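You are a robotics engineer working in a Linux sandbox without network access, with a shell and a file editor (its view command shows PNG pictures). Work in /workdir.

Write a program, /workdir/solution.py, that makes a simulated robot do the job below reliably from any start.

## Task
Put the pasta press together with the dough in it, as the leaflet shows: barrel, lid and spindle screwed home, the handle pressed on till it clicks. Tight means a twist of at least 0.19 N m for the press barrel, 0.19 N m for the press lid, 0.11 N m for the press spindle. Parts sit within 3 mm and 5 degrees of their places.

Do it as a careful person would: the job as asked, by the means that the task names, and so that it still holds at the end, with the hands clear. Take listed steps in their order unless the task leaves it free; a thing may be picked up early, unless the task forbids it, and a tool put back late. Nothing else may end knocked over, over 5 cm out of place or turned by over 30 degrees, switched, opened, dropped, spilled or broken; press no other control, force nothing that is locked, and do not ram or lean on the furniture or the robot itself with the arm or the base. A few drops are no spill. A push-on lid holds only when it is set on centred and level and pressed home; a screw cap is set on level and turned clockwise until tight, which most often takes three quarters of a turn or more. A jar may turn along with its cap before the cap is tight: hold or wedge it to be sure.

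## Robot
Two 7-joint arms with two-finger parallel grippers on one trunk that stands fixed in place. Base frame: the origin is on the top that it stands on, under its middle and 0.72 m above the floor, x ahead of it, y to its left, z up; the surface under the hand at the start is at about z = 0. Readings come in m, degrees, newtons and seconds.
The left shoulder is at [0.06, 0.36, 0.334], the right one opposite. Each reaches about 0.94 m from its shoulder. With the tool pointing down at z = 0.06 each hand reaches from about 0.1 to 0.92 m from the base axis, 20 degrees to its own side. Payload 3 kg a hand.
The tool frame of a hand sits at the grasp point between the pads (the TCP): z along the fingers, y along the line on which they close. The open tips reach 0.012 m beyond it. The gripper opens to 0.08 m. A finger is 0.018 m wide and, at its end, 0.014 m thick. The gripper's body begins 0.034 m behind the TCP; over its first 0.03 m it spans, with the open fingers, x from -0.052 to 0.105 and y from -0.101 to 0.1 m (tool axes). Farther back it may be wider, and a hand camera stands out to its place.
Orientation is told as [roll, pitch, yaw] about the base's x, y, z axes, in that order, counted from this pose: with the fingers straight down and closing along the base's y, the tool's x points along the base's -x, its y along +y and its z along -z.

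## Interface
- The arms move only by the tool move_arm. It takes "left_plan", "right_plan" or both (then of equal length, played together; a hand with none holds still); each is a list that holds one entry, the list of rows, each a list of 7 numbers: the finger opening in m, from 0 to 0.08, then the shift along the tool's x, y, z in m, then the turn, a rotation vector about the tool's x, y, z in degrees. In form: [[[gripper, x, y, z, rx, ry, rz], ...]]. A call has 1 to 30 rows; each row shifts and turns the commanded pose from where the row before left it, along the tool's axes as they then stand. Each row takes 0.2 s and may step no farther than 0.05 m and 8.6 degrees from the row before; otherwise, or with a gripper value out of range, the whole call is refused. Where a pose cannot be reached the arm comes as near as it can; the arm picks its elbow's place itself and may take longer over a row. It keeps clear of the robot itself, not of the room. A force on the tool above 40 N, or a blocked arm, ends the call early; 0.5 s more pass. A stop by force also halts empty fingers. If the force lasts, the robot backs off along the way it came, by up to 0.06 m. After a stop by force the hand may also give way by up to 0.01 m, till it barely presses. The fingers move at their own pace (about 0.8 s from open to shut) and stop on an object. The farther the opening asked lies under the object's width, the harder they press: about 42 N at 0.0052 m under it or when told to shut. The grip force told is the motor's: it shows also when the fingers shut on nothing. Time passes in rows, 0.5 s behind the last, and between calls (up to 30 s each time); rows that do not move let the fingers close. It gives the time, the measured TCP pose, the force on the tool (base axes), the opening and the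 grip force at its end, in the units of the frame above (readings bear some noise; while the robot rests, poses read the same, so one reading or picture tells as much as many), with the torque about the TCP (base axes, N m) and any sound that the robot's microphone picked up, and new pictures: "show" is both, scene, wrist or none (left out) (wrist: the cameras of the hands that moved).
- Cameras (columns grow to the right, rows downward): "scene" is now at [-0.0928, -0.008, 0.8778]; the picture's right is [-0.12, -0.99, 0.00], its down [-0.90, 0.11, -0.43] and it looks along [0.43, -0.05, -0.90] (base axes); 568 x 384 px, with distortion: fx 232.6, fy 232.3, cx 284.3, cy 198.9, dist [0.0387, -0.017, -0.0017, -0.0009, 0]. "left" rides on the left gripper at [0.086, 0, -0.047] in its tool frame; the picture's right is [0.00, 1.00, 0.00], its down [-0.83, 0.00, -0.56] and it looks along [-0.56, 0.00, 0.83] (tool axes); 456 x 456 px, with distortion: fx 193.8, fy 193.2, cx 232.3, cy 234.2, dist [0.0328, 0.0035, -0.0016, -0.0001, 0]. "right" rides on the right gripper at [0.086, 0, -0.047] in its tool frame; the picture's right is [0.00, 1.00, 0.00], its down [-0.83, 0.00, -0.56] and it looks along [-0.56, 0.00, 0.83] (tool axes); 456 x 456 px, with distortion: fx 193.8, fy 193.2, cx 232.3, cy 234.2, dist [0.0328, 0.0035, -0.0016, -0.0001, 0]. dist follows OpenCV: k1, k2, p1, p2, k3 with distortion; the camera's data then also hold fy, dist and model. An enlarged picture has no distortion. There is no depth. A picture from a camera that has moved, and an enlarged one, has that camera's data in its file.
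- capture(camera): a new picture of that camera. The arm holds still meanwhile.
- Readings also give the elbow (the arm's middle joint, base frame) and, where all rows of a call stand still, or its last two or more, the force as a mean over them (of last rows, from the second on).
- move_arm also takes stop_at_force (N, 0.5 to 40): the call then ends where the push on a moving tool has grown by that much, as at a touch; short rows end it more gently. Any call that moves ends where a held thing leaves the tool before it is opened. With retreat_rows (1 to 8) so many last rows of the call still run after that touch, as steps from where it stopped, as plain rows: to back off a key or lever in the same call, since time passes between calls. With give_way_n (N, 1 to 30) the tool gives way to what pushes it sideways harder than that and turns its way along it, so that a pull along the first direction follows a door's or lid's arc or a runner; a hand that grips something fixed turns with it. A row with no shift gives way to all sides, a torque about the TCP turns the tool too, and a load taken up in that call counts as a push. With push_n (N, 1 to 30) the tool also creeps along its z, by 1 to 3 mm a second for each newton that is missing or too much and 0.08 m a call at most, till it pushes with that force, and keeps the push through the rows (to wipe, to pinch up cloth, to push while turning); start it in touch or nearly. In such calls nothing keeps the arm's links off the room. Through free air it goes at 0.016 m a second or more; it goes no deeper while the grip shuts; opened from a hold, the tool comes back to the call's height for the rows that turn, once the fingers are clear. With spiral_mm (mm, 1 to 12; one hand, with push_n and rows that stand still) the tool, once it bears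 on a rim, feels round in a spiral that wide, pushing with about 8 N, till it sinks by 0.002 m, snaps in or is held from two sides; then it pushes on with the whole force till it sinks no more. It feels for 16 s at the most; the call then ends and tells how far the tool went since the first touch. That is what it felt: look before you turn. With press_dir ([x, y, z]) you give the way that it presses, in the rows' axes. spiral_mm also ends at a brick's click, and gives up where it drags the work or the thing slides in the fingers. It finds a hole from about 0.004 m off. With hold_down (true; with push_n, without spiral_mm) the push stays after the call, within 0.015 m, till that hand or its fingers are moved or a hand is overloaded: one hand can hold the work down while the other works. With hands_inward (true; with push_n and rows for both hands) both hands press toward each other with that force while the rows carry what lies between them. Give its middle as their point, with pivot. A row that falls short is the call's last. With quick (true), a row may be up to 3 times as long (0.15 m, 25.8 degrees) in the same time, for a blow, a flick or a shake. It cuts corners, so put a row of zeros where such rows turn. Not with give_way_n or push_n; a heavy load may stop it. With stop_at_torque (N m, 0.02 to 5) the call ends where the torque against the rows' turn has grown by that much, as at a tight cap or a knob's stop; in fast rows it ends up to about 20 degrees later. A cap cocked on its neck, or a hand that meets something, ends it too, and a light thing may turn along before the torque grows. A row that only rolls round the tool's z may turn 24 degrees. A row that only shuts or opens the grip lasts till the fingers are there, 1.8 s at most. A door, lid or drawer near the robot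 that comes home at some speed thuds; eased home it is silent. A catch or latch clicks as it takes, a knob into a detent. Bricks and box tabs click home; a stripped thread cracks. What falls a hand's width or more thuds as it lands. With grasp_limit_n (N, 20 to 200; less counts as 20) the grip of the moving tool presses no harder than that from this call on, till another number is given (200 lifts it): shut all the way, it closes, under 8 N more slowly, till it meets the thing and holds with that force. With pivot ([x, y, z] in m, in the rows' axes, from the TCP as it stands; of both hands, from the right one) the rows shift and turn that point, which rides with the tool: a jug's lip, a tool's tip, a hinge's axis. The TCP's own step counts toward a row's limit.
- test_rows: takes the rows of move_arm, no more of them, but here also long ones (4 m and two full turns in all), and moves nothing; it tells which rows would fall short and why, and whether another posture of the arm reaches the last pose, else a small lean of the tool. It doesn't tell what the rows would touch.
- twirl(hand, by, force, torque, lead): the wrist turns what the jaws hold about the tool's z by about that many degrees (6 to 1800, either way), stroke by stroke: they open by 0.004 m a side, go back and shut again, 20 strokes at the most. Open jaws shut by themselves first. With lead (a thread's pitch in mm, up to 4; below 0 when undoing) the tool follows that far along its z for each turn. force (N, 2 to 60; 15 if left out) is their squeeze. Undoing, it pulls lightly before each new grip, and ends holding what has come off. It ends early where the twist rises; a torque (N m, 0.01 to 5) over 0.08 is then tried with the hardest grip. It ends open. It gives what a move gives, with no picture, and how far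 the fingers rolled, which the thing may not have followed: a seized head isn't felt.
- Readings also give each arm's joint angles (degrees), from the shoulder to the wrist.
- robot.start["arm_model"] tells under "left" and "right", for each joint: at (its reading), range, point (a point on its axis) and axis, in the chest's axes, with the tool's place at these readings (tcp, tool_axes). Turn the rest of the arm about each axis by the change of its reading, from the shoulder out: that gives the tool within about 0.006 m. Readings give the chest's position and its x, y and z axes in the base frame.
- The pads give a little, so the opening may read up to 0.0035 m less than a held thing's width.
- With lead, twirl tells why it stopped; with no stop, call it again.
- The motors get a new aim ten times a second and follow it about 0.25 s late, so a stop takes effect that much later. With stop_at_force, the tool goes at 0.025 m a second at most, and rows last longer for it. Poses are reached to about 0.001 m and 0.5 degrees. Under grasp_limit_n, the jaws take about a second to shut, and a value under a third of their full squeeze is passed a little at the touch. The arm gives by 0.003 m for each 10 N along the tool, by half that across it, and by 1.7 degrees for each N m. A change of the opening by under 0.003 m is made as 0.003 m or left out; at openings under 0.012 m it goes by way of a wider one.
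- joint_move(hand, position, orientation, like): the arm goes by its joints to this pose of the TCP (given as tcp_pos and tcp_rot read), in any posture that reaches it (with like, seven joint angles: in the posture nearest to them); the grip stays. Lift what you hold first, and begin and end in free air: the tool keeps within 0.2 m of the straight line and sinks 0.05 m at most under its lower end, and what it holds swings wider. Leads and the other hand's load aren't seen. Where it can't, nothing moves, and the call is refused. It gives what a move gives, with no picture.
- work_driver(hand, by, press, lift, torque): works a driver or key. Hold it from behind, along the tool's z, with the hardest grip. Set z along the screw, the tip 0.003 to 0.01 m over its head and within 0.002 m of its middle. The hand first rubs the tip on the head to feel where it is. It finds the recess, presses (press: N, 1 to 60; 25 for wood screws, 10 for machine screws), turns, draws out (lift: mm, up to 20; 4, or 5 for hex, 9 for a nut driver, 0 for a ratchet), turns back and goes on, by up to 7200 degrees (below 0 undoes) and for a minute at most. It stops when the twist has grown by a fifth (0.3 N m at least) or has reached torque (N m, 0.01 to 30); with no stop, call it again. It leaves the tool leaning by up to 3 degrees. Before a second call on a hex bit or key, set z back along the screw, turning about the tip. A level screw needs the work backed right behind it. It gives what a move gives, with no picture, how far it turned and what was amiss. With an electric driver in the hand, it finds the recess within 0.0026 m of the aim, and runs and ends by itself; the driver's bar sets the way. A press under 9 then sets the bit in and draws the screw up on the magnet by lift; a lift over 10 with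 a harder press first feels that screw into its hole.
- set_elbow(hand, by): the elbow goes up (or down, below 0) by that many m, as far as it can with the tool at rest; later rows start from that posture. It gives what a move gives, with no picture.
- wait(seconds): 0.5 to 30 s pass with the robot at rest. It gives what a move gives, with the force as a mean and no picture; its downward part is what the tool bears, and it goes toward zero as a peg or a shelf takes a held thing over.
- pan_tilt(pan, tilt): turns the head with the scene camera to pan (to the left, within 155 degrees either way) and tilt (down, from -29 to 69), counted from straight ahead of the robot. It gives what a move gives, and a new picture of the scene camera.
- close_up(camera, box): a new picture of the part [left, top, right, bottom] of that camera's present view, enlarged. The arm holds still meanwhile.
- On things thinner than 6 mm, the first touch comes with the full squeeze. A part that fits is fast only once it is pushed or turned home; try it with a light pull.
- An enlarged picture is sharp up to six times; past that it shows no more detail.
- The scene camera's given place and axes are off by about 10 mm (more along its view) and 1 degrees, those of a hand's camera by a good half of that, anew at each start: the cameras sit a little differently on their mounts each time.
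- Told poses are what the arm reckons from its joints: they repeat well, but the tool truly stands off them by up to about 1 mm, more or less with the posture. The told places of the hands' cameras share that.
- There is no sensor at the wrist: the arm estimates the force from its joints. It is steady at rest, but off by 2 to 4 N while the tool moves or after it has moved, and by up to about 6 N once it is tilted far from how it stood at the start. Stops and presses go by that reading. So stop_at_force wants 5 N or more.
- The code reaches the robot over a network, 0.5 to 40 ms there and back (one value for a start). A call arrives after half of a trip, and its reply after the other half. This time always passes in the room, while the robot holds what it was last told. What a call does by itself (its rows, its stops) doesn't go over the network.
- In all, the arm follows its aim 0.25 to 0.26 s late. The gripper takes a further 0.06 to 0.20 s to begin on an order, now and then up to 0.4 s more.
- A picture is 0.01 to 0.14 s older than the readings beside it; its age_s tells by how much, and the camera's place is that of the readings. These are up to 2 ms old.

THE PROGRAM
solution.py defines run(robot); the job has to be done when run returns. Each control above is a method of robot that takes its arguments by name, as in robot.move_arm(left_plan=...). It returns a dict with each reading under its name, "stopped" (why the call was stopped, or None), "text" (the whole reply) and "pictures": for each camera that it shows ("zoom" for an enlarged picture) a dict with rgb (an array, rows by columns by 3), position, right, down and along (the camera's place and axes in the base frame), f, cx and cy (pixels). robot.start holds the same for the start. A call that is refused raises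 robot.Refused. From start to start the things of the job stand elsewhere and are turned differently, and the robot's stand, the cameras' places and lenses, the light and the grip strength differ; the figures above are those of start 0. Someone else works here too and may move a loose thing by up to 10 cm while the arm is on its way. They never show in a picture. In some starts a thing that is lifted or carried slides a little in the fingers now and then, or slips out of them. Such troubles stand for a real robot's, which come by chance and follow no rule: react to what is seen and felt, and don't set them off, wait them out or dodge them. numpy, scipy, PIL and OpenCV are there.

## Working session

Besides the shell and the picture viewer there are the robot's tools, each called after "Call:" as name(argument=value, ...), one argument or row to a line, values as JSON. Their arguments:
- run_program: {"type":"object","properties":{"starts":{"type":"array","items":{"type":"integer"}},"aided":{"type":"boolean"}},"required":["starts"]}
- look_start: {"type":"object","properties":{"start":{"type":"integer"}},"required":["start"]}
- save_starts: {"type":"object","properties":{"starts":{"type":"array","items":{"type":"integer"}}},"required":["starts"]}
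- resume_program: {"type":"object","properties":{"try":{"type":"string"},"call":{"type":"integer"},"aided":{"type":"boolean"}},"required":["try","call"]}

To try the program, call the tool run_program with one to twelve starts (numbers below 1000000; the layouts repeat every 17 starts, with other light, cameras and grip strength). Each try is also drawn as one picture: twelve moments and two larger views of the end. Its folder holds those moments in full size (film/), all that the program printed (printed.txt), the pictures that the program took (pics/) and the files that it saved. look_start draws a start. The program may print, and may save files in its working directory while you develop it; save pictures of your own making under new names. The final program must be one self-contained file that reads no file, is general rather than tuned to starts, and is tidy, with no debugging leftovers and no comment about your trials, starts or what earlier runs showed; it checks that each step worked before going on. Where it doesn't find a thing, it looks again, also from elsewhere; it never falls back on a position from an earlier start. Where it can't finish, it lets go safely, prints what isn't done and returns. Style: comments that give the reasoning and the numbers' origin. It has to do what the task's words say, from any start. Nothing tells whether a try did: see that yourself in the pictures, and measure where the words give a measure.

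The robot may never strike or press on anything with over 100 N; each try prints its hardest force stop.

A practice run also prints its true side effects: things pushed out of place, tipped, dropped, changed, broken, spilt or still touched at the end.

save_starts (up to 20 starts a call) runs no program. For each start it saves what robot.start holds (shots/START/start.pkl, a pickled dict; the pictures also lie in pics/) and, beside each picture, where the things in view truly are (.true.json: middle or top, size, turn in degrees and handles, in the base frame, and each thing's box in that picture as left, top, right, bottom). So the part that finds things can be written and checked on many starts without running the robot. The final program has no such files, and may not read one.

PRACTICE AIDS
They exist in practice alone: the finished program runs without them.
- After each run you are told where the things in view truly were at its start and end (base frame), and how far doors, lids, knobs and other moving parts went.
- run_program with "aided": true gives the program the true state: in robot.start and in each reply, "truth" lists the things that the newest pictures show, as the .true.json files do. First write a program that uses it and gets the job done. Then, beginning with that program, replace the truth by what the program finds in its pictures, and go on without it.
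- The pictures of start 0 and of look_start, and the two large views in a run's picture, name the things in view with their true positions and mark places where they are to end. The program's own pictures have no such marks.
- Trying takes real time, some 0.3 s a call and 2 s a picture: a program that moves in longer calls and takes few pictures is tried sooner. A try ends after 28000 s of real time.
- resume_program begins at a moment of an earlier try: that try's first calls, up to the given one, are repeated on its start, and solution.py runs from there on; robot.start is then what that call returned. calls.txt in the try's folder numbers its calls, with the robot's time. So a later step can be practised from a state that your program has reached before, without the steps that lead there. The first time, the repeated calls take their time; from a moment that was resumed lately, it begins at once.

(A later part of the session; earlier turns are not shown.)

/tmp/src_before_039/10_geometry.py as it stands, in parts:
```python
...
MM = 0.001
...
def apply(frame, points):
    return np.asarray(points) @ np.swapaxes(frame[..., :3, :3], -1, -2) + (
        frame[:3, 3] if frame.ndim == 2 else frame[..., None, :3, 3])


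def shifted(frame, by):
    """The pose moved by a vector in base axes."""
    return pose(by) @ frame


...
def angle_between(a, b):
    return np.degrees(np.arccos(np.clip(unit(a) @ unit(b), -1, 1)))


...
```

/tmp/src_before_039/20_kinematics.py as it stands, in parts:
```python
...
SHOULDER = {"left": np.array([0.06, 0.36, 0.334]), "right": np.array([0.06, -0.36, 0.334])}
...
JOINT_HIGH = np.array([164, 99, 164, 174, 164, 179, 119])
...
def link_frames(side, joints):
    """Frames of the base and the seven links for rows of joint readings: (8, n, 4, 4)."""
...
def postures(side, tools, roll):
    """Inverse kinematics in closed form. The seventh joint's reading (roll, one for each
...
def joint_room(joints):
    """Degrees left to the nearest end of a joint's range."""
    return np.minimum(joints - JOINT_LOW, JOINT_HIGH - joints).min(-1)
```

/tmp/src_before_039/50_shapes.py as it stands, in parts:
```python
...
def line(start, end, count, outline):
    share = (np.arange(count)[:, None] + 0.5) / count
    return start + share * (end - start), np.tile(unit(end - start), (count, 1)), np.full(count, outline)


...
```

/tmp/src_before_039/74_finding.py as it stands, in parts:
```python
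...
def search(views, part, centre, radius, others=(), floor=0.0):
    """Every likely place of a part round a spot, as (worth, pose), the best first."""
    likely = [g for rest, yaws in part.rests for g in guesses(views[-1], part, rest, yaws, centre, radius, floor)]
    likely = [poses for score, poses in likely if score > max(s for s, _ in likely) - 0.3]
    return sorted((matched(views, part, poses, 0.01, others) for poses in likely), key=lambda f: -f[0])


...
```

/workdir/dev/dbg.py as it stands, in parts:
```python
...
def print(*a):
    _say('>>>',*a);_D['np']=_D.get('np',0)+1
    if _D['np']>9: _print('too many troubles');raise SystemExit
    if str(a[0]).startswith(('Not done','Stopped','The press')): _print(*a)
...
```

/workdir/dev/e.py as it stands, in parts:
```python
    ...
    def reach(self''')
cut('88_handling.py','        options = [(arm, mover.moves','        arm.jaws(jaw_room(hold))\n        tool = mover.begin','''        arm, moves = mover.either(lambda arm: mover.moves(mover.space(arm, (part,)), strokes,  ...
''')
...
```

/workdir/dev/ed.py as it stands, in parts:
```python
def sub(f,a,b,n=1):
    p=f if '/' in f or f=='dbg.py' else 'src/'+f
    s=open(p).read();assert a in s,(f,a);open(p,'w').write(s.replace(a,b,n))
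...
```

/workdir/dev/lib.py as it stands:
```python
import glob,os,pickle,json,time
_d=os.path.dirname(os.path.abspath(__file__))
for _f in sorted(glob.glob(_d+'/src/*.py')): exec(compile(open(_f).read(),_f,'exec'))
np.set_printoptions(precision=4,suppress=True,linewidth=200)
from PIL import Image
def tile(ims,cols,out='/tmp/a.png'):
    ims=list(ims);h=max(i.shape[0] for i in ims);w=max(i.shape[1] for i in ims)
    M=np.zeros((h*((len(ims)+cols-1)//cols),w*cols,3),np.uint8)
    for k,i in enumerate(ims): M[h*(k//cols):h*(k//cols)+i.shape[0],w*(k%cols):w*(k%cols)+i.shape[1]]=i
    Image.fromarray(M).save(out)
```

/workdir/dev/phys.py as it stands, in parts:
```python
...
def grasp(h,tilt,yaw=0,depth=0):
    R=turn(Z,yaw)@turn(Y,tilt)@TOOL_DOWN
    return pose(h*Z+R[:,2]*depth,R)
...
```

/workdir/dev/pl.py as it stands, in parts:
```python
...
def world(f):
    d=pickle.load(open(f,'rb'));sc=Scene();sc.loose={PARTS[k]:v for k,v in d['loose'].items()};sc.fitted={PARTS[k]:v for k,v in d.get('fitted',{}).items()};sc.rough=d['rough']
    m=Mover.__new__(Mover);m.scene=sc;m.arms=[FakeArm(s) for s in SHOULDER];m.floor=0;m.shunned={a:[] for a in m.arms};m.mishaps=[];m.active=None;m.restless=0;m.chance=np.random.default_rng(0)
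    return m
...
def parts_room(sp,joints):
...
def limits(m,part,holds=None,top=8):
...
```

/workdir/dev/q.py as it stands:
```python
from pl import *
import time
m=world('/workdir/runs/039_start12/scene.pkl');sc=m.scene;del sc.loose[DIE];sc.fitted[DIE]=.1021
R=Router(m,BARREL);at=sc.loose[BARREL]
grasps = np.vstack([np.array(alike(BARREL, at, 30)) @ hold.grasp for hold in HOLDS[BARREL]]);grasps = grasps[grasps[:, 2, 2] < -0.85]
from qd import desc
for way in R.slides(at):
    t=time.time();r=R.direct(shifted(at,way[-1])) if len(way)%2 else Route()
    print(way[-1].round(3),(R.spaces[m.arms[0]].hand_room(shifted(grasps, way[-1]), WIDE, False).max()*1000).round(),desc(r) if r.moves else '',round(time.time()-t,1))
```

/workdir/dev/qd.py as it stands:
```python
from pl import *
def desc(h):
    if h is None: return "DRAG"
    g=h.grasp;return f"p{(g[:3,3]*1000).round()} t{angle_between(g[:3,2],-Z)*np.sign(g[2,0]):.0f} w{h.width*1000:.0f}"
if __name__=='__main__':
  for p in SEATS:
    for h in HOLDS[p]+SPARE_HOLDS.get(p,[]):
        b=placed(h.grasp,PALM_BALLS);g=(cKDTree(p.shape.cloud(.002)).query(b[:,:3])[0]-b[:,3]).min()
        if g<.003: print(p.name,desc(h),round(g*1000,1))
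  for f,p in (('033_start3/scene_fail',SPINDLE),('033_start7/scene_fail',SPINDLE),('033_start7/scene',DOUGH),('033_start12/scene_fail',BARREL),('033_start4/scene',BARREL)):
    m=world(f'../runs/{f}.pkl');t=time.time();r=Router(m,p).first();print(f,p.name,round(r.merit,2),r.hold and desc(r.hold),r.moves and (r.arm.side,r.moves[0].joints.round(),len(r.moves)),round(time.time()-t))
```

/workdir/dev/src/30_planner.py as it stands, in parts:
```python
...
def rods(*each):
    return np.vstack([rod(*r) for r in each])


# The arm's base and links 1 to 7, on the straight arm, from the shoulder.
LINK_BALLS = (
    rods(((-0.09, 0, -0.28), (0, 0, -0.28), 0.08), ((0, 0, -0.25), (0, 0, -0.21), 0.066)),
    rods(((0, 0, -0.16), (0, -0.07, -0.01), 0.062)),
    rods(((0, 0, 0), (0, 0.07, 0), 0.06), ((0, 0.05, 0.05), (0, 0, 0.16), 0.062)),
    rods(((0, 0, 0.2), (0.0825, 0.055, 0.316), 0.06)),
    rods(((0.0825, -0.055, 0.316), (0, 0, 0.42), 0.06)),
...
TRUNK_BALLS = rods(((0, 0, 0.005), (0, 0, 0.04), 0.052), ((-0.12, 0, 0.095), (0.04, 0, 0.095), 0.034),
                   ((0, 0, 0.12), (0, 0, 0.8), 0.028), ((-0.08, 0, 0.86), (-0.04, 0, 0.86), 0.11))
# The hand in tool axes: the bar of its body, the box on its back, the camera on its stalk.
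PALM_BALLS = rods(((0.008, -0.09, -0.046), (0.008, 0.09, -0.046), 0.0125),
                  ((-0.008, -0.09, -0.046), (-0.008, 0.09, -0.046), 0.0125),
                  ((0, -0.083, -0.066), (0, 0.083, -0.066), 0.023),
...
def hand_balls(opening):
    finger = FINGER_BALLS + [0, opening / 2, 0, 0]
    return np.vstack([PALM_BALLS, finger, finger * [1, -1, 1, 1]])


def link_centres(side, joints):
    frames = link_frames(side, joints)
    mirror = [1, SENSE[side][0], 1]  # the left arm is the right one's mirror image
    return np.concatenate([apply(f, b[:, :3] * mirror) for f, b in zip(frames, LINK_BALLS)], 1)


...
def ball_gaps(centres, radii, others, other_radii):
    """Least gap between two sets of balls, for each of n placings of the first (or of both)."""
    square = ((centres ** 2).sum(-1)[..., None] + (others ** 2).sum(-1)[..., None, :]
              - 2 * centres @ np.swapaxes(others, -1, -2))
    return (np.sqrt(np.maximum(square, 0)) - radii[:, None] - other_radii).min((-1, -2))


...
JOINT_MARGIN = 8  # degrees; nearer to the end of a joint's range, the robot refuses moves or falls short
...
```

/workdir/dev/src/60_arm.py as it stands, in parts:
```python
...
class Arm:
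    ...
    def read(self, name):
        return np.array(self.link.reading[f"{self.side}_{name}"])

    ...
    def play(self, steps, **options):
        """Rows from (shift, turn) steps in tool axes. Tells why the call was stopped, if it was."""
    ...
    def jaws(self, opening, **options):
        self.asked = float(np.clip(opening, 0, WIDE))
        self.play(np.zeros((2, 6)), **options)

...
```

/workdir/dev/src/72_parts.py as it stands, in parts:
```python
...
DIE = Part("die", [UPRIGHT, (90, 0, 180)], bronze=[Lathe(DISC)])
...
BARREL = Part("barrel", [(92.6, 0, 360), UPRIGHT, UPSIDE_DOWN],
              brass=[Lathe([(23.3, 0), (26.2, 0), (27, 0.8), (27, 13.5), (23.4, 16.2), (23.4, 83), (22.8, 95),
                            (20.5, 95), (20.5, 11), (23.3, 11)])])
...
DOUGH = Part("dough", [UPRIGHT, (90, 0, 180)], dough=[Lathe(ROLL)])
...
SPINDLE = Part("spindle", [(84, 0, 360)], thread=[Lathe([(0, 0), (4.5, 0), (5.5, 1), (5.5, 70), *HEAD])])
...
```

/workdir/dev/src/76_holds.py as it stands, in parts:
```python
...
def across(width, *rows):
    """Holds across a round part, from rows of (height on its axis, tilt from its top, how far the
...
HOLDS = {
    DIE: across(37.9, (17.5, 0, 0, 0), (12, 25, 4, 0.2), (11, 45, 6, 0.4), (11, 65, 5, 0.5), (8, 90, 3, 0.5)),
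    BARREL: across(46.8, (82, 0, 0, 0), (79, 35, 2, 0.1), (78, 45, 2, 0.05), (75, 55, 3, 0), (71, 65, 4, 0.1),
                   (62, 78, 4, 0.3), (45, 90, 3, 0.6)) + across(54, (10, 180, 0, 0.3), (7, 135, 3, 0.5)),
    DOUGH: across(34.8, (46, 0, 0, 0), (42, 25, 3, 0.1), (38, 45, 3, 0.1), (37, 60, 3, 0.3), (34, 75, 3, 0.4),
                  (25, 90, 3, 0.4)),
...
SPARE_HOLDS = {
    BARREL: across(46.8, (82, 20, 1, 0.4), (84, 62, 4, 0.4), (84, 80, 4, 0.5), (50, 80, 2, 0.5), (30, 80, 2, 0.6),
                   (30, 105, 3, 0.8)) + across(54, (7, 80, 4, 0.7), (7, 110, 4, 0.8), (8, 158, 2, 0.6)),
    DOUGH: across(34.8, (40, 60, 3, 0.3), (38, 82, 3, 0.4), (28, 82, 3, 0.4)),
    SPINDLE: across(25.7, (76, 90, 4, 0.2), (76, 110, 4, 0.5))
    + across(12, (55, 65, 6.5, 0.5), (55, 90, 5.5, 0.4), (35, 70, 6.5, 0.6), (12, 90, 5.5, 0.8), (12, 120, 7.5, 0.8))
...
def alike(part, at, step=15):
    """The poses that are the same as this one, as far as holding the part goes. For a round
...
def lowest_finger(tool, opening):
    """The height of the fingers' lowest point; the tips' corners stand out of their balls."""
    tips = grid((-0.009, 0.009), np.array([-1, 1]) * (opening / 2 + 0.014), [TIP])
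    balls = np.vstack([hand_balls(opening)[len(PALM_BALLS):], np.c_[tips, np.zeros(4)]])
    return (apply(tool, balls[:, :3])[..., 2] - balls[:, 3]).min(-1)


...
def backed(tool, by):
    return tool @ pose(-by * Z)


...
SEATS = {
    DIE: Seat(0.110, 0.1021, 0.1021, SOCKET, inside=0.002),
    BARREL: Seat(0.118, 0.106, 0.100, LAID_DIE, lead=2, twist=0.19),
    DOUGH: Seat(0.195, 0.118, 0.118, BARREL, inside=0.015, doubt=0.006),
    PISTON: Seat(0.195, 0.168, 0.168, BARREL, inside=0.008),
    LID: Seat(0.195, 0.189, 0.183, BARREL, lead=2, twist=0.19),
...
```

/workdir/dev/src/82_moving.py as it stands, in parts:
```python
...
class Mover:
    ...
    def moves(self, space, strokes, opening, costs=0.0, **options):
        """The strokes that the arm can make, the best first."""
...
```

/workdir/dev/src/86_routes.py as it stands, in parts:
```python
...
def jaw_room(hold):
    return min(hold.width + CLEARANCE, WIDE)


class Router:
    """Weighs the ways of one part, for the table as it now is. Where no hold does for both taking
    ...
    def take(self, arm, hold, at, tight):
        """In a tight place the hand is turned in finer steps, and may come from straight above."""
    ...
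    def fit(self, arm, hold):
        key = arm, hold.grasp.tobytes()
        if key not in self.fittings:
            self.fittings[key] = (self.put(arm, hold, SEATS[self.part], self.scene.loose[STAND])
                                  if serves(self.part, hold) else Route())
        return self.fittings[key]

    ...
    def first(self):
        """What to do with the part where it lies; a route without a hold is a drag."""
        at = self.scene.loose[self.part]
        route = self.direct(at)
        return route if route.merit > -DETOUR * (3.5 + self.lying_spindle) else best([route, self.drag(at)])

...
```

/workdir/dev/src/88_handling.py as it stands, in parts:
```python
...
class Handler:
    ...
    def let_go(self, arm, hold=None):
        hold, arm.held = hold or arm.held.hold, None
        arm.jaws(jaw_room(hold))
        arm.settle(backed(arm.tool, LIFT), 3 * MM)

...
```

```bash
cd /workdir/dev; sed -i 's/desc(r) if r.moves/(round(r.merit,1),r.arm.side,desc(r.hold),r.moves[0].joints.round()) if r.moves/' q.py; timeout 550 ./py q.py; grep -h REFUSED ../runs/03[5-9]*/log.txt | cut -d' ' -f3- | sed 's/it found no way there; nothing moved/NOWAY/' | cut -c1-170 | sort | uniq -c | sort -rn | head -60
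```

```text
[-0.009 -0.005  0.   ] 7.0  0.0
[0.009 0.005 0.   ] -3.0  0.0
[0.018 0.009 0.   ] -7.0 (np.float64(-3.4), 'left', 'p[-1.  0. 81.] t-35 w47', array([ 26.,  50.,  72., 160., -56.,  98.,   7.])) 12.3
[0.027 0.014 0.   ] -11.0  0.0
[0.035 0.019 0.   ] -14.0  3.5
[0.044 0.023 0.   ] -17.0  0.0
[0.053 0.028 0.   ] -23.0  3.5
[0.062 0.032 0.   ] -28.0  0.0
[0.071 0.037 0.   ] -31.0 (np.float64(-8.1), 'right', 'p[-4.  0.  6.] t-110 w54', array([  22.,   52.,   52.,  109.,  -17.,   36., -137.])) 23.0
[0.08  0.042 0.   ] -29.0  0.0
[0.089 0.046 0.   ] -24.0 (np.float64(-7.0), 'right', 'p[-4.  0.  6.] t-110 w54', array([  26.,   56.,   52.,  105.,  -20.,   37., -134.])) 15.7
[0.097 0.051 0.   ] -19.0  0.0
[0.106 0.056 0.   ] -13.0 (np.float64(-4.5), 'right', 'p[4. 0. 8.] t80 w54', array([ 60.,  33.,  15., 124.,  -1.,  -2.,  46.])) 2.8
[0.115 0.06  0.   ] -6.0  0.0
[0.124 0.065 0.   ] 1.0 (np.float64(-4.4), 'right', 'p[4. 0. 8.] t80 w54', array([ 59.,  34.,  16., 122.,   1.,  -0.,  43.])) 9.3
[0.133 0.069 0.   ] 9.0  0.0
      6 REFUSED joint_move [-132.   79.  -70.  164.   59.   88.  -86.] joint_move was refused: NOWAY
      6 REFUSED joint_move [ 48. -79. 110. 164.  59.  88. -86.] joint_move was refused: NOWAY
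      4 REFUSED joint_move [141.  48. -38.  97.  19.  83. -23.] joint_move was refused: NOWAY
      4 REFUSED joint_move [-81. -18. 155. 162. 156. -24. 100.] joint_move was refused: NOWAY
      4 REFUSED joint_move [-75. -13. 150. 167. 151. -19. 106.] joint_move was refused: NOWAY
      4 REFUSED joint_move [-30. -53. 122. 114.  19.  72. -50.] joint_move was refused: NOWAY
      4 REFUSED joint_move [ 28.  36.  98. 169. -21.  73. -18.] joint_move was refused: NOWAY
      3 REFUSED joint_move [ 92.  17. -17. 163. 151. -25. -74.] joint_move was refused: NOWAY
      3 REFUSED joint_move [ 83.   3.  -0. 163. 154. -14. -74.] joint_move was refused: NOWAY
      3 REFUSED joint_move [ 69.  37.   1. 113. -44.   7.  52.] joint_move was refused: NOWAY
      3 REFUSED joint_move [ 57.   3.  28. 164. 147. -14. -65.] joint_move was refused: NOWAY
      3 REFUSED joint_move [ 19.  49.  79. 164. -60.  90.  10.] joint_move was refused: NOWAY
      3 REFUSED joint_move [  62.    5.   34.  165.  153.   -6. -152.] joint_move was refused: NOWAY
      3 REFUSED joint_move [  52.    2.    9.  171. -124.   -3.   91.] joint_move was refused: NOWAY
      2 REFUSED joint_move [ 28.  19.  83. 163. -34.  89. -13.] joint_move was refused: NOWAY
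      2 REFUSED joint_move [ -41.  -31.   96.  163. -138.  -23.   41.] joint_move was refused: NOWAY
      2 REFUSED joint_move [ -38.  -31.   98.  165. -152.  -24.   34.] joint_move was refused: NOWAY
      2 REFUSED joint_move [ -35.  -44.   90.  168. -130.  -31.    7.] joint_move was refused: NOWAY
      2 REFUSED joint_move [  79.    4.  -12.  167. -139.   -5.  112.] joint_move was refused: NOWAY
      2 REFUSED joint_move [  27.   -1.   30.  137. -113.   -6. -103.] joint_move was refused: NOWAY
      2 REFUSED joint_move [  -2.    7.  -14.  161. -155.  -25.   13.] joint_move was refused: NOWAY
      1 REFUSED joint_move [139.  39. -30. 110. 105. -17.  -6.] joint_move was refused: NOWAY
      1 REFUSED joint_move [129.  30. -10. 100.  82.  -9. -10.] joint_move was refused: NOWAY
      1 REFUSED joint_move [124.  26.   1.  96.  70.  -5. -11.] joint_move was refused: NOWAY
      1 REFUSED joint_move [-19.  12.  39. 155. -46.  12. -74.] joint_move was refused: NOWAY
      1 REFUSED joint_move [ 74.  14.   3. 161. 144. -23. -59.] joint_move was refused: NOWAY
      1 REFUSED joint_move [ 70.  10.  11. 166. 142. -26. -59.] joint_move was refused: NOWAY
      1 REFUSED joint_move [ 68. -24. -34. 163. -90. -10.  74.] joint_move was refused: NOWAY
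      1 REFUSED joint_move [ 68.  16.   9. 165. 139. -28. -59.] joint_move was refused: NOWAY
      1 REFUSED joint_move [ 64.  16.   1. 140. -58.   6. -62.] joint_move was refused: NOWAY
      1 REFUSED joint_move [ 59. -49. -40. 165. -77. -13.  88.] joint_move was refused: NOWAY
      1 REFUSED joint_move [ 55.  -5.  18. 133. 137.  -2. -52.] joint_move was refused: NOWAY
      1 REFUSED joint_move [ 47. -30.  19. 119. 133.  16. -56.] joint_move was refused: NOWAY
      1 REFUSED joint_move [ 38.  -7.  21. 160.  83.  17. -92.] joint_move was refused: NOWAY
      1 REFUSED joint_move [ 33.  11.  27. 128. -75.  14. -58.] joint_move was refused: NOWAY
      1 REFUSED joint_move [ 30.  11.  84. 162. -27.  89. -18.] joint_move was refused: NOWAY
      1 REFUSED joint_move [ 22.  -3.  14. 152. 118.   7. -21.] joint_move was refused: NOWAY
      1 REFUSED joint_move [ 19.  46.  87. 164. -48.  88.   4.] joint_move was refused: NOWAY
      1 REFUSED joint_move [ 134.   18. -110.  141.   23.   35.   13.] joint_move was refused: NOWAY
      1 REFUSED joint_move [ -4.   3.  50.  56.  50.  70. -80.] joint_move was refused: NOWAY
      1 REFUSED joint_move [ -34.  -45.   82.  168. -128.  -30.    7.] joint_move was refused: NOWAY
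      1 REFUSED joint_move [ -33.  -40.   41.  156. -142.   -6. -171.] joint_move was refused: NOWAY
      1 REFUSED joint_move [  5. -16.   3. 152.  87.  35.  12.] joint_move was refused: NOWAY
      1 REFUSED joint_move [  41.  -16.   -7.  167. -111.  -16.  -48.] joint_move was refused: NOWAY
      1 REFUSED joint_move [  20.  -13.   34.  146. -151.  -25. -149.] joint_move was refused: NOWAY
      1 REFUSED joint_move [  -8.    7.  -10.  162. -154.  -25.   10.] joint_move was refused: NOWAY
```

```bash
cd /workdir/dev; cat > q.py <<'E'
from pl import *
m=world('/workdir/runs/039_start12/scene.pkl');sc=m.scene;del sc.loose[DIE];sc.fitted[DIE]=.1021
limits(m,BARREL,top=30)
E
timeout 550 ./py q.py; grep -hE "^\[[0-9]+ c[0-9]+\] (FIRST|NEXT)" ../runs/03[5-9]*/log.txt | python3 -c "
import sys,re
q=[list(map(float,re.search(r'q \[(.*?)\]',l).group(1).split())) for l in sys.stdin if 'q [' in l]
import numpy as np
q=np.array(q);print(len(q),np.histogram(q[:,3],[0,100,120,140,145,150,155,160,165,180]));print(q[q[:,3]>150])"
```

```text
left tilt 62 h86 roll 12 hand 3 things/table/post/bases/other/self/fore [ 40  92  32 103 291  52  85] q [-132   83  -63  168   84   88   88]
left tilt -62 h86 roll -12 hand 3 things/table/post/bases/other/self/fore [ 40  92  32 103 291  52  97] q [-132   83  -63  168   84   88  -92]
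right tilt -62 h86 roll -12 hand 0 things/table/post/bases/other/self/fore [ 40  92  22  99  19 183 128] q [ 138   57  -46  100 -156  -19   67]
right tilt 62 h86 roll 12 hand 0 things/table/post/bases/other/self/fore [ 40  92  22  99  19 183 128] q [ 138   57  -46  100 -156  -19 -113]
left tilt 55 h77 roll 12 hand 0 things/table/post/bases/other/self/fore [ 40  83  40  74 300  60  78] q [-125   97  -59  165   85  102   88]
left tilt -55 h77 roll -12 hand 0 things/table/post/bases/other/self/fore [ 40  83  40  74 300  56  91] q [-125   97  -59  165   85  102  -92]
right tilt -55 h77 roll -12 hand -3 things/table/post/bases/other/self/fore [ 40  83  38 100  34 183 128] q [ 146   65  -55  100 -148  -20   67]
right tilt 55 h77 roll 12 hand -3 things/table/post/bases/other/self/fore [ 40  83  40  96  71 184 108] q [139  60 -38  99 160 -19 -65]
left tilt -35 h81 roll 0 hand -3 things/table/post/bases/other/self/fore [ 40  50  40  88 258  70 128] q [114  22   6 161 -35  57   4]
479 (array([ 52,  87, 183,  50,  22,  19,  22,  27,  17]), array([  0, 100, 120, 140, 145, 150, 155, 160, 165, 180]))
[[ -26.    7.    1.  164. -150.  -23.   -2.]
 [  -2.    7.  -14.  161. -155.  -25.   13.]
 [ -82.   22.   80.  160.  157.  -26.   76.]
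 [ -28.    7.    4.  162. -152.  -26. -179.]
 [  83.    3.   -0.  163.  154.  -14.  -74.]
 [  57.    3.   28.  164.  147.  -14.  -65.]
 [ -27.  -34.   69.  160. -143.   -5. -170.]
 [  45.  -16.   -0.  155.    3.   16.   -5.]
 [  44.   11.   22.  153.  150.  -20.  -56.]
 [  54.   12.   21.  152.  147.  -19.  -74.]
 [  34.    8.    1.  155.   11.   37.   10.]
 [-135.   78.  -75.  167.   63.   90.  -95.]
 [-136.   77.  -75.  168.   63.   89.  -95.]
 [-136.   77.  -75.  168.   63.   89.  -95.]
 [-135.   77.  -75.  168.   63.   89.  -95.]
 [-136.   77.  -75.  168.   63.   89.  -95.]
 [-136.   77.  -75.  168.   63.   89.  -95.]
 [-136.   77.  -75.  168.   63.   89.  -95.]
 [-135.   77.  -75.  168.   63.   89.  -95.]
 [-128.   85.  -72.  169.   69.   94.  -92.]
 [-135.   77.  -75.  168.   63.   89.  -95.]
 [  25.    9.   47.  163.  150.  -13.  -86.]
 [  55.    4.    8.  159.   -2.   18.   49.]
 [  -4.   39.   71.  151.  154.  -24. -143.]
 [  15.   11.   15.  158.    2.    6.  -32.]
 [  15.   11.   15.  158.    2.    6.  -32.]
 [   1.   22.  -30.  160. -144.  -30.  -20.]
 [ -21.  -14.   -2.  160.   -1.   34. -119.]
 [ -81.  -18.  155.  162.  156.  -24.  100.]
 [  84.   16.   -6.  159.  151.  -30.  109.]
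 [  84.   16.   -5.  159.  151.  -30.  109.]
 [  84.   16.   -5.  159.  151.  -30.  109.]
 [  92.   17.  -17.  163.  151.  -25.  -74.]
 [  68.   16.    9.  165.  139.  -28.  -59.]
 [  83.   16.   -4.  160.  151.  -30.  109.]
 [  84.   16.   -5.  159.  151.  -30.  109.]
 [  84.   16.   -5.  159.  151.  -30.  109.]
 [ -35.  -44.   90.  168. -130.  -31.    7.]
 [   6.   29.   50.  157. -140.   -6.   49.]
 [  54.    4.   -4.  160.    1.   15.    4.]
 [ -13.   32.   68.  155. -129.   19.  -23.]
 [  -0.    5.   14.  152.   48.   33. -134.]
 [ -18.   10.   44.  161.  149.  -14.   10.]
 [  79.    4.  -12.  167. -139.   -5.  112.]
 [  52.    2.    9.  171. -124.   -3.   91.]
 [  62.    5.   34.  165.  153.   -6. -152.]
 [  79.    5.   -7.  165. -152.   -6.  -50.]
 [  38.  -25.    1.  153.    1.   52.  -29.]
 [  14.   74.   78.  162.  -69.  112.   19.]
 [-132.   79.  -70.  164.   59.   88.  -86.]
 [  48.  -79.  110.  164.   59.   88.  -86.]
 [  19.   49.   79.  164.  -60.   90.   10.]
 [  14.   74.   78.  162.  -69.  112.   19.]
 [  19.   49.   79.  164.  -60.   90.   10.]
 [  48.  -79.  110.  164.   59.   88.  -86.]
 [-132.   79.  -70.  164.   59.   88.  -86.]
 [  14.   74.   78.  162.  -69.  112.   19.]
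 [  55.    4.    8.  159.   -2.   18.   49.]
 [  74.    9.  -31.  154. -145.  -16.  100.]
 [ -33.   70.   80.  157.  -68.   70.   25.]
 [ -39.   30.   55.  153.    2.    4.  -80.]
 [ -23.   57.   83.  154.  -73.   76. -161.]
 [ -22.   52.   84.  156.  -71.   71. -164.]
 [ -16.   28.   74.  155.  -28.   38.   55.]
 [  36.  -14.    1.  159.    1.   35.  -38.]
 [ 144.   18.  -73.  152. -137.  -10.   34.]
 [  44.  -28.    3.  153.    2.   56.   16.]
 [  80.   69.  -75.  157.   64.   99.  -41.]
 [ -19.  -14.   -4.  160.   -2.   34. -119.]
 [  39.    2.  -34.  160.  -40.   28.  -80.]
 [  21.    9.  -18.  154.  -48.   12.  -80.]
 [  17.  -66. -102.  156.  -63.   58.  -83.]
 [  41.  -24. -125.  157. -144.   -9.   58.]
 [ -48.    5.   -6.  160.    2.   15.   64.]
 [ -20.  -25.   -3.  155.   -1.   50.   46.]
 [ -44.    6.   -2.  157.  -38.   44.  -20.]
 [ -13.    7.  -44.  165. -152.  -11.  -74.]
 [ -25.  -38.    1.  151.    0.   68. -107.]
 [  37.  -25.    2.  153.    1.   52.  -29.]]
```

```bash
cd /workdir/dev; cat > q.py <<'E'
from pl import *
m=world('/workdir/runs/039_start12/scene.pkl');sc=m.scene;del sc.loose[DIE];sc.fitted[DIE]=.1021
R=Router(m,BARREL);at=sc.loose[BARREL];a=m.arms[1];sp=R.spaces[a]
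nt=len(TRUNK_BALLS);nb=nt+2*len(LINK_BALLS[0])
out=[]
for h in across(46.8,*[(hh,t,3,0) for hh in (35,50,65,80,88) for t in (60,70,80,90,100,110)]):
    T=np.array(alike(BARREL,at,7.5))@h.grasp;T=T[(T[:,2,2]<-.15)&(lowest_finger(T,jaw_room(h))>-.0025)]
    for t in T:
      for kind,s0 in (('back',backed(t,.05)),('up',shifted(t,.05*Z))):
        st=np.array([s0,t]);balls=hand_balls(.058);C=apply(st,balls[:,:3])
        g=lambda b:ball_gaps(C,balls[:,3],b[:,:3],b[:,3]).min()
        hr=np.array([g(sp.robot[:nt]),g(sp.robot[nt:nb]),g(sp.robot[nb:])-.008])
        if hr.min()<0: continue
        rolls=np.arange(-203,114,3.);J=postures(a.side,np.tile(st,(len(rolls),1,1)),np.repeat(rolls,2)).reshape(len(rolls),2,4,7).swapaxes(1,2).reshape(-1,2,7)
        J=J[(joint_room(J).min(1)>6)&(np.ptp(J,axis=1).max(1)<50)]
        if not len(J): continue
        P=parts_room(sp,J.reshape(-1,7)).reshape(len(J),2,-1).min(1);i=P.min(1).argmax()
        out.append((min(P[i].min()/2,hr.min()),f"{kind} tilt {angle_between(h.grasp[:3,2],-Z)*np.sign(h.grasp[2,0]):.0f} h{h.grasp[2,3]*1000:.0f} roll {np.degrees(np.arcsin(t[2,1])):.0f} hand post/bases/other {(hr*1000).round()} things/table/post/bases/other/self/fore {(P[i]*1000).round().astype(int)} q {J[i,1].round().astype(int)}"))
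for o in sorted(out,key=lambda o:-o[0])[:24]: print(round(o[0]*1000),o[1])
E
timeout 550 ./py q.py
```

```text
6 up tilt -60 h90 roll -18 hand post/bases/other [17. 22.  6.] things/table/post/bases/other/self/fore [ 40  85  20 113 105 172 112] q [ 143   55  -34  113  121   -9 -200]
6 up tilt 60 h90 roll 18 hand post/bases/other [17. 22.  6.] things/table/post/bases/other/self/fore [ 40  85  20 113  75 182 108] q [141  55 -37 106 156 -11 -59]
5 up tilt -70 h89 roll -18 hand post/bases/other [25. 21.  5.] things/table/post/bases/other/self/fore [ 40  96  16 110 102 155 142] q [ -12  -73  120  124  108   29 -170]
5 up tilt 70 h89 roll 18 hand post/bases/other [25. 21.  5.] things/table/post/bases/other/self/fore [ 40  96  16 110 102 155 142] q [-12 -73 120 124 108  29  10]
3 back tilt -60 h82 roll -18 hand post/bases/other [ 5. 19.  3.] things/table/post/bases/other/self/fore [ 40  86  12 110 102 168 115] q [ 143   55  -34  113  120   -8 -200]
3 up tilt -60 h82 roll -18 hand post/bases/other [23. 19.  3.] things/table/post/bases/other/self/fore [ 40  86  19 110 102 172 112] q [ -37  -55  146  113  120   -8 -200]
3 back tilt 60 h82 roll 18 hand post/bases/other [ 5. 19.  3.] things/table/post/bases/other/self/fore [ 40  86  12 110  83 177 108] q [139  55 -36 106 153 -10 -56]
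3 up tilt 60 h82 roll 18 hand post/bases/other [23. 19.  3.] things/table/post/bases/other/self/fore [ 40  86  19 110  69 182 108] q [139  55 -36 106 155 -10 -59]
2 up tilt -80 h89 roll -18 hand post/bases/other [34. 18.  2.] things/table/post/bases/other/self/fore [ 40 103  13 102  94 154 143] q [ -13  -74  115  125  110   45 -173]
2 up tilt 80 h89 roll 18 hand post/bases/other [34. 18.  2.] things/table/post/bases/other/self/fore [ 40 103  13 102  94 154 144] q [-13 -74 115 125 110  45   7]
2 up tilt -70 h81 roll -18 hand post/bases/other [29. 18.  2.] things/table/post/bases/other/self/fore [ 40  96  18 106  98 156 143] q [ -12  -75  119  124  109   32 -170]
2 up tilt 70 h81 roll 18 hand post/bases/other [29. 18.  2.] things/table/post/bases/other/self/fore [ 40  96  18 106  98 156 144] q [-12 -75 119 124 109  32  10]
1 back tilt -80 h89 roll -18 hand post/bases/other [29. 18.  2.] things/table/post/bases/other/self/fore [ 40 103   3 102  94 150 140] q [ -18  -66  120  125  106   37 -176]
1 back tilt 80 h89 roll 18 hand post/bases/other [29. 18.  2.] things/table/post/bases/other/self/fore [ 40 103   3 102  94 150 140] q [-18 -66 120 125 106  37   4]
1 back tilt 60 h90 roll 18 hand post/bases/other [ 1. 22.  6.] things/table/post/bases/other/self/fore [ 40  85  14 113  87 177 109] q [141  55 -37 106 156 -11 -59]
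1 back tilt -60 h90 roll -18 hand post/bases/other [ 1. 22.  6.] things/table/post/bases/other/self/fore [ 40  85  14 113 105 168 114] q [ 143   55  -34  113  121   -9 -200]
0 back tilt -70 h81 roll -18 hand post/bases/other [17. 18.  2.] things/table/post/bases/other/self/fore [ 40  96   1 106  98 149 147] q [  -9  -82  115  125  112   38 -167]
0 back tilt 70 h81 roll 18 hand post/bases/other [17. 18.  2.] things/table/post/bases/other/self/fore [ 40  96   1 106  98 151 144] q [-12 -75 119 124 109  32  10]
0 back tilt 70 h89 roll 18 hand post/bases/other [14. 21.  5.] things/table/post/bases/other/self/fore [ 40  96   0 110 102 161 111] q [133  46 -26 118 106  -4 -14]
0 back tilt -70 h89 roll -18 hand post/bases/other [14. 21.  5.] things/table/post/bases/other/self/fore [ 40  96   0 110 102 161 114] q [ 133   46  -26  118  106   -4 -194]
```

```bash
cd /workdir/dev; sed -i 's/g(sp.robot\[nb:\])-.008/g(sp.robot[nb:])+.008/; s/J=J\[(joint_room(J).min(1)>6)/J=J[(np.abs(J[:,0,0]-50)<50)\&(J[:,0,1]>0)\&(joint_room(J).min(1)>6)/' q.py; timeout 550 ./py q.py
```

```text
10 back tilt -90 h50 roll -24 hand post/bases/other [70. 10. 10.] things/table/post/bases/other/self/fore [ 40 102  23  85  77 154 106] q [  14   79   66  122 -107   42  -65]
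10 up tilt -90 h50 roll -24 hand post/bases/other [75. 10. 10.] things/table/post/bases/other/self/fore [ 40 102  23  85  70 159 106] q [  14   79   66  122 -107   42  -65]
10 back tilt 90 h50 roll 24 hand post/bases/other [70. 10. 10.] things/table/post/bases/other/self/fore [ 40 102  19  85  77 153 115] q [  10   88   70  123 -111   50  112]
10 up tilt 90 h50 roll 24 hand post/bases/other [75. 10. 10.] things/table/post/bases/other/self/fore [ 40 102  19  85  70 158 115] q [  10   88   70  123 -111   50  112]
7 back tilt -80 h66 roll -18 hand post/bases/other [44.  7.  7.] things/table/post/bases/other/self/fore [ 40 104  15  89  81 153 109] q [  30   57   55  123 -105   36  -47]
7 up tilt -70 h66 roll -18 hand post/bases/other [39. 10. 10.] things/table/post/bases/other/self/fore [ 40  97  14 100  92 158 114] q [  40   49   48  124 -112   38  -32]
7 back tilt -80 h36 roll -24 hand post/bases/other [59.  7.  7.] things/table/post/bases/other/self/fore [ 40 100  42  87  79 156 113] q [  33   53   47  120 -111   24  -41]
7 up tilt -80 h36 roll -24 hand post/bases/other [72.  7.  7.] things/table/post/bases/other/self/fore [ 40 100  39  87  79 162 111] q [  28   58   53  120 -112   29  -44]
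7 back tilt 80 h36 roll 24 hand post/bases/other [59.  7.  7.] things/table/post/bases/other/self/fore [ 40 100  42  87  79 165 119] q [  68   40   11  114 -111    0 -200]
6 back tilt -100 h87 roll -18 hand post/bases/other [61.  8.  8.] things/table/post/bases/other/self/fore [ 40 105  12  78  62 156 111] q [ 29  59  53 123 -74  25 -77]
6 back tilt 100 h87 roll 18 hand post/bases/other [61.  8.  8.] things/table/post/bases/other/self/fore [ 40 105  12  78  62 156 121] q [ 29  59  53 123 -74  25 103]
6 up tilt -100 h87 roll -18 hand post/bases/other [61.  8.  8.] things/table/post/bases/other/self/fore [ 40 105  11  78  53 158 112] q [ 29  59  53 123 -74  25 -77]
6 up tilt 100 h87 roll 18 hand post/bases/other [61.  8.  8.] things/table/post/bases/other/self/fore [ 40 105  11  78  53 158 122] q [ 29  59  53 123 -74  25 103]
5 back tilt -100 h79 roll -18 hand post/bases/other [68.  5.  5.] things/table/post/bases/other/self/fore [ 40 105  20  75  58 157 108] q [ 25  63  56 122 -77  30 -77]
5 up tilt -100 h79 roll -18 hand post/bases/other [68.  5.  5.] things/table/post/bases/other/self/fore [ 40 105  19  75  48 160 111] q [ 25  63  56 122 -77  30 -77]
5 back tilt 100 h79 roll 18 hand post/bases/other [68.  5.  5.] things/table/post/bases/other/self/fore [ 40 105  20  75  58 157 119] q [ 25  63  56 122 -77  30 103]
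5 up tilt 100 h79 roll 18 hand post/bases/other [68.  5.  5.] things/table/post/bases/other/self/fore [ 40 105  19  75  48 160 120] q [ 25  63  56 122 -77  30 103]
5 up tilt -80 h66 roll -18 hand post/bases/other [51.  7.  7.] things/table/post/bases/other/self/fore [ 40 104   9  89  81 156 102] q [  20   74   66  124 -113   52  -53]
5 back tilt -70 h51 roll -18 hand post/bases/other [35.  5.  5.] things/table/post/bases/other/self/fore [ 40  98  12  91  83 153 115] q [  44   46   42  122 -110   33  -32]
5 up tilt -70 h51 roll -18 hand post/bases/other [50.  5.  5.] things/table/post/bases/other/self/fore [ 40  98  24  91  83 159 113] q [  37   51   50  123 -112   39  -35]
4 up tilt -60 h52 roll -18 hand post/bases/other [40.  6.  6.] things/table/post/bases/other/self/fore [ 40  87   9  97  89 158 118] q [  47   45   43  124 -116   44  -23]
4 back tilt -90 h65 roll -18 hand post/bases/other [65.  4.  4.] things/table/post/bases/other/self/fore [ 40 107  14  79  71 154  97] q [  12   90   73  123 -109   60  -68]
4 up tilt -90 h65 roll -18 hand post/bases/other [65.  4.  4.] things/table/post/bases/other/self/fore [ 40 107  14  79  61 158  98] q [  12   90   73  123 -109   60  -68]
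4 back tilt 90 h65 roll 18 hand post/bases/other [65.  4.  4.] things/table/post/bases/other/self/fore [ 40 107  14  79  71 154 110] q [  12   90   73  123 -109   60  112]
```

```bash
cd /workdir/dev; cp -r src /tmp/src_before_041; cat ed.py; grep -n "TRUNK_BALLS\|LINK_BALLS\|link_balls\|robot_balls\|JOINT_HIGH" src/*.py | cut -c1-170; cat bench.py | head -50
```

```text
def sub(f,a,b,n=1):
    p=f if '/' in f or f=='dbg.py' else 'src/'+f
    s=open(p).read();assert a in s,(f,a);open(p,'w').write(s.replace(a,b,n))
def cut(f,a,b,new):
    p=f if '/' in f or f=='dbg.py' else 'src/'+f
    s=open(p).read();i=s.index(a);j=s.index(b,i) if b else len(s);open(p,'w').write(s[:i]+new+s[j:])
src/20_kinematics.py:10:JOINT_HIGH = np.array([164, 99, 164, 174, 164, 179, 119])
src/20_kinematics.py:64:    joints[~(joints <= JOINT_HIGH).all(-1)] = np.nan
src/20_kinematics.py:70:    return np.minimum(joints - JOINT_LOW, JOINT_HIGH - joints).min(-1)
src/30_planner.py:15:LINK_BALLS = (
src/30_planner.py:26:LINK_OF_BALL = np.concatenate([[i] * len(b) for i, b in enumerate(LINK_BALLS)])
src/30_planner.py:27:LINK_RADII = np.vstack(LINK_BALLS)[:, 3]
src/30_planner.py:29:TRUNK_BALLS = rods(((0, 0, 0.005), (0, 0, 0.04), 0.052), ((-0.12, 0, 0.095), (0.04, 0, 0.095), 0.034),
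src/30_planner.py:53:    return np.concatenate([apply(f, b[:, :3] * mirror) for f, b in zip(frames, LINK_BALLS)], 1)
src/30_planner.py:60:def link_balls(side, joints):
src/30_planner.py:64:def robot_balls(side, joints):
src/30_planner.py:66:    return np.vstack([link_balls(side, joints), placed(tool_poses(side, joints)[0], hand_balls(WIDE))])
src/30_planner.py:92:        self.robot = np.vstack([TRUNK_BALLS, *(LINK_BALLS[0] + [*s, 0] for s in SHOULDER.values()), neighbour])
src/30_planner.py:133:        rolls = np.arange(JOINT_LOW[6] + JOINT_MARGIN + 1, JOINT_HIGH[6] - JOINT_MARGIN, 3.0)
src/30_planner.py:135:        rolls = rolls[((ends > JOINT_LOW[6]) & (ends < JOINT_HIGH[6])).all(1)]
src/30_planner.py:180:                toward = np.clip(toward, JOINT_LOW + 5, JOINT_HIGH - 5)
src/82_moving.py:44:        beside = robot_balls(self.partner(arm).side, PARKED) if beside is None else beside
src/82_moving.py:67:        beside = np.vstack([robot_balls(partner.side, partner.joints), placed(partner.tool, load_balls(partner.held))])
src/84_looking.py:74:        robot = np.vstack([robot_balls(a.side, a.joints) for a in mover.arms] + [TRUNK_BALLS])
src/86_routes.py:156:            space = mover.space(taker, (self.part,), link_balls(arm.side, give.joints))
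src/86_routes.py:182:        feet = np.vstack([TRUNK_BALLS[:1], *(LINK_BALLS[0] + [*s, 0] for s in SHOULDER.values())])
from qd import *
import sys
F=['029_start0','033_start1','033_start2','033_start3','033_start4','033_start5','033_start6','033_start7','032_start8','033_start9','032_start10','033_start12']
rng=np.random.default_rng(int(sys.argv[1]));names=sys.argv[3:] or [p.name for p in SEATS];T=time.time()
while time.time()-T<float(sys.argv[2]):
    f=F[rng.integers(len(F))];m=world(f'../runs/{f}/scene.pkl');sc=m.scene;p=PARTS[names[rng.integers(len(names))]]
    if p not in sc.loose: continue
    for q in SEATS:
        if q is p: break
        sc.loose.pop(q,None);sc.fitted[q]=SEATS[q].home
    at=sc.loose[p];c=apply(at,p.shape.middle)*[1,1,0]
    at=pose(c+turn(Z,rng.uniform(0,360))@X*rng.uniform(.03,.1),turn(Z,rng.uniform(-40,40)))@pose(-c)@at
    pts=apply(at,p.cloud)
    if cKDTree(sc.points(p)[:,:2]).query(pts[:,:2])[0].min()<.008 or pts[:,0].min()<0.04: continue
    B=np.vstack([TRUNK_BALLS[:2],*(LINK_BALLS[0]+[*s,0] for s in SHOULDER.values())])
    if (np.linalg.norm(pts[:,None,:2]-B[:,:2],axis=2)-B[:,3]).min()<.015: continue
    sc.loose[p]=at;t=time.time();r=Router(m,p).first()
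    tag=''
    if not r.moves or r.merit<-9:
        tag=f'/tmp/b_{sys.argv[1]}_{int(time.time())%10000}.pkl';pickle.dump(dict(loose={p.name:a for p,a in sc.loose.items()},fitted={p.name:a for p,a in sc.fitted.items()},rough=sc.rough),open(tag,'wb'))
    print(p.name,round(r.merit,1),f,apply(at,p.shape.middle).round(2)[:2],r.hold and desc(r.hold),round(time.time()-t),tag,flush=True)
```

```bash
cd /workdir/dev; cat > /tmp/p1.py <<'E'
from ed import *
f='30_planner.py'
sub(f,"""# The arm's base and links 1 to 7, on the straight arm, from the shoulder.
LINK_BALLS = (
    rods(((-0.09, 0, -0.28), (0, 0, -0.28), 0.08), ((0, 0, -0.25), (0, 0, -0.21), 0.066)),
""","""# Links 1 to 7, on the straight arm, from the shoulder.
LINK_BALLS = (
""")
sub(f,"enumerate(LINK_BALLS)])","enumerate(LINK_BALLS, 1)])")
sub(f,"""                   ((0, 0, 0.12), (0, 0, 0.8), 0.028), ((-0.08, 0, 0.86), (-0.04, 0, 0.86), 0.11))
""","""                   ((0, 0, 0.12), (0, 0, 0.8), 0.028), ((-0.08, 0, 0.86), (-0.04, 0, 0.86), 0.11))
ARM_BASE_BALLS = rods(((-0.09, 0, -0.28), (0, 0, -0.28), 0.08), ((0, 0, -0.25), (0, 0, -0.21), 0.066))
FIXED_BALLS = np.vstack([TRUNK_BALLS, *(ARM_BASE_BALLS + [*shoulder, 0] for shoulder in SHOULDER.values())])
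""")
sub(f,"frames = link_frames(side, joints)\n","frames = link_frames(side, joints)[1:]\n")
sub(f,"np.vstack([TRUNK_BALLS, *(LINK_BALLS[0] + [*s, 0] for s in SHOULDER.values()), neighbour])","np.vstack([FIXED_BALLS, neighbour])")
sub(f,"JOINT_LOW + 5, JOINT_HIGH - 5)","JOINT_LOW + JOINT_MARGIN, JOINT_HIGH - JOINT_MARGIN)")
sub('20_kinematics.py',"JOINT_HIGH = np.array([164, 99, 164, 174, 164, 179, 119])","JOINT_HIGH = np.array([164, 99, 164, 169, 164, 179, 119])  # the elbow's range ends early, where the forearm nears the upper arm")
sub('84_looking.py',"+ [TRUNK_BALLS])","+ [FIXED_BALLS])")
sub('86_routes.py',"feet = np.vstack([TRUNK_BALLS[:1], *(LINK_BALLS[0] + [*s, 0] for s in SHOULDER.values())])","feet = FIXED_BALLS[FIXED_BALLS[:, 2] < 0.06]")
sub('88_handling.py',"""        hold, arm.held = hold or arm.held.hold, None
        arm.jaws(jaw_room(hold))
""","""        held, arm.held = arm.held, None
        if held and held.part is DOUGH:  # it drops straighter where the jaws at first give it only its own width
            arm.jaws(arm.opening + 3.1 * MM)
            arm.play(np.zeros((3, 6)))
        arm.jaws(jaw_room(hold or held.hold))
""")
for g in ('./pl.py','./bench.py'):
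    s=open(g).read().replace("LINK_BALLS[0]","ARM_BASE_BALLS");open(g,'w').write(s)
E
PYTHONPATH=. python3 /tmp/p1.py; ./build.sh dbg.py; cat lib.py | head -20; for s in $(seq 0 16); do ls -d ../runs/*_start$s/scene.pkl 2>/dev/null | tail -1; done
```

```text
import glob,os,pickle,json,time
_d=os.path.dirname(os.path.abspath(__file__))
for _f in sorted(glob.glob(_d+'/src/*.py')): exec(compile(open(_f).read(),_f,'exec'))
np.set_printoptions(precision=4,suppress=True,linewidth=200)
from PIL import Image
def tile(ims,cols,out='/tmp/a.png'):
    ims=list(ims);h=max(i.shape[0] for i in ims);w=max(i.shape[1] for i in ims)
    M=np.zeros((h*((len(ims)+cols-1)//cols),w*cols,3),np.uint8)
    for k,i in enumerate(ims): M[h*(k//cols):h*(k//cols)+i.shape[0],w*(k%cols):w*(k%cols)+i.shape[1]]=i
    Image.fromarray(M).save(out)
../runs/036_start0/scene.pkl
../runs/036_start1/scene.pkl
../runs/039_start2/scene.pkl
../runs/039_start3/scene.pkl
../runs/039_start4/scene.pkl
../runs/039_start5/scene.pkl
../runs/039_start6/scene.pkl
../runs/036_start7/scene.pkl
../runs/036_start8/scene.pkl
../runs/039_start9/scene.pkl
../runs/039_start10/scene.pkl
../runs/036_start11/scene.pkl
../runs/039_start12/scene.pkl
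../runs/039_start13/scene.pkl
../runs/039_start14/scene.pkl
../runs/039_start15/scene.pkl
../runs/039_start16/scene.pkl
```

```bash
cd /workdir/dev; cat > allplan.py <<'E'
from qd import *
import sys
for s in map(int,sys.argv[1:]):
    f=sorted(glob.glob(f'../runs/*_start{s}/scene.pkl'))[-1];m=world(f);sc=m.scene;line=[]
    for p in SEATS:
        if p in sc.loose:
            r=Router(m,p).first();line.append(f"{p.name} {r.merit:.1f}"+(f" [{r.arm.side[0]} {desc(r.hold)} {r.moves[0].joints.round().astype(int)}]" if r.moves and r.merit<-3.3-(p is SPINDLE)*2 else ''))
        else: line.append(p.name+' MISSING')
        sc.loose.pop(p,None);sc.fitted[p]=SEATS[p].home
    print(s,'; '.join(line),flush=True)
E
(timeout 560 ./py allplan.py 12 0 1 2 3 4 5 6 7 > /tmp/a1.txt 2>&1 & timeout 560 ./py allplan.py 8 9 10 11 13 14 15 16 > /tmp/a2.txt 2>&1; wait); cat /tmp/a1.txt /tmp/a2.txt
```

```text
12 die -2.0; barrel -3.3 [r p[ 2.  0. 77.] t55 w47 [142  48 -34 113 122 -17 -26]]; dough -0.4; piston -0.3; lid -0.7; spindle -3.3; handle -1.8
0 die -1.6; barrel -1.5; dough -1.0; piston -0.3; lid -1.8; spindle -4.1; handle -5.8 [l p[55.  4.  9.] t0 w17 [ 71  22  -1 135   1  23  46]]
1 die -1.8; barrel -1.2; dough -0.7; piston -2.7; lid -1.3; spindle -4.8; handle -6.8 [l p[40. -0.  5.] t-160 w17 [ 65  17   6 139  36  32  49]]
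2 die -1.3; barrel -1.9; dough -0.3; piston -0.8; lid -1.5; spindle -5.2; handle -5.6 [l p[-40.  -0.   5.] t160 w17 [ 36  31  40 132   1  23 -92]]
3 die -2.4; barrel -5.9 [r p[2. 0. 5.] t135 w54 [-30 -53 122 114  19  72 -50]]; dough -0.5; piston -0.4; lid -1.6; spindle -5.6 [r p[ 4.  0. 76.] t78 w26 [ -1  24  30 139 -14  17 -95]]; handle -1.5
4 die -1.4; barrel -2.0; dough -1.0; piston -0.6; lid -1.3; spindle -8.0 [r p[19.  0. 76.] t90 w12 [  26   16    1  144  -20   13 -176]]; handle -1.3
5 die -1.6; barrel -0.7; dough -0.5; piston -0.8; lid -1.8; spindle -3.9; handle -4.2 [l p[55.  0. 14.] t0 w17 [ 70  22  -2 134   2  24 -20]]
8 die -1.6; barrel -3.3; dough -0.6; piston -0.7; lid -2.2; spindle -8.4 [l p[19.  0. 76.] t-90 w12 [ 36  26  40 135  30  29  49]]; handle -5.8 [l p[-55.  -4.  10.] t0 w17 [  69   28    2  123   -3   29 -104]]
9 die -1.9; barrel -1.6; dough -1.1; piston -0.6; lid -1.6; spindle -3.0; handle -10.6 [l DRAG [  41   28    4  126  -13    7 -143]]
10 die -1.5; barrel -2.6; dough -0.6; piston -0.3; lid -1.6; spindle -8.8 [l p[-6.  0. 55.] t-90 w12 [ 62  34   8 114   0  28 -44]]; handle -2.2
```

```bash
cd /workdir/dev; cat > q.py <<'E'
from qd import *
m=world('/workdir/runs/039_start12/scene.pkl');sc=m.scene;del sc.loose[DIE];sc.fitted[DIE]=.1021
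R=Router(m,BARREL);at=sc.loose[BARREL]
for h in HOLDS[BARREL]+SPARE_HOLDS[BARREL]:
  for a in m.arms:
    r=R.take(a,h,at,True)
    if r.moves: print(a.side,desc(h),round(r.merit,1),r.moves[0].joints.round(),len(r.moves),'fit',round(R.fit(a,h).merit,1))
E
timeout 500 ./py q.py; W=200 ./seg 39 3 100 260 40 | grep -E "FIRST|NEXT|REFUSED|>>>"
```

```text
right p[ 2.  0. 77.] t55 w47 -3.1 [142.  48. -34. 113. 122. -17. -26.] 1 fit -0.3
[117] FIRST die merit -2.43 left hold p[ 0. 0. 17.5] tilt 0.0 w38 q [ 65. 33. 5. 114. -5. 33. -62.] seat None 
[142] >>> die: the fingers met something on the way to the die
[144] FIRST die merit -2.32 left hold p[ 0. 0. 17.5] tilt 0.0 w38 q [ 67. 33. 2. 114. -3. 33. 19.] seat None 
[162] NEXT die merit -1.44 left hold p[-0.3 0.1 17.5] tilt 0.1 w38 q [143. 26. -90. 143. 39. 45. 19.] seat 0.11 [0.3527 0.0082] 
[180] FIRST barrel merit -5.86 right hold p[2.1 0. 4.9] tilt 135.0 w54 q [-30. -53. 122. 114. 19. 72. -50.] seat None 
[233] REFUSED joint_move [-30. -53. 122. 114. 19. 72. -50.] it found no way there; nothing moved
[234] REFUSED joint_move [-30. -53. 122. 114. 19. 72. -50.] it found no way there; nothing moved
[235] REFUSED joint_move [-30. -53. 122. 114. 19. 72. -50.] it found no way there; nothing moved
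[236] REFUSED joint_move [-30. -53. 122. 114. 19. 72. -50.] it found no way there; nothing moved
```

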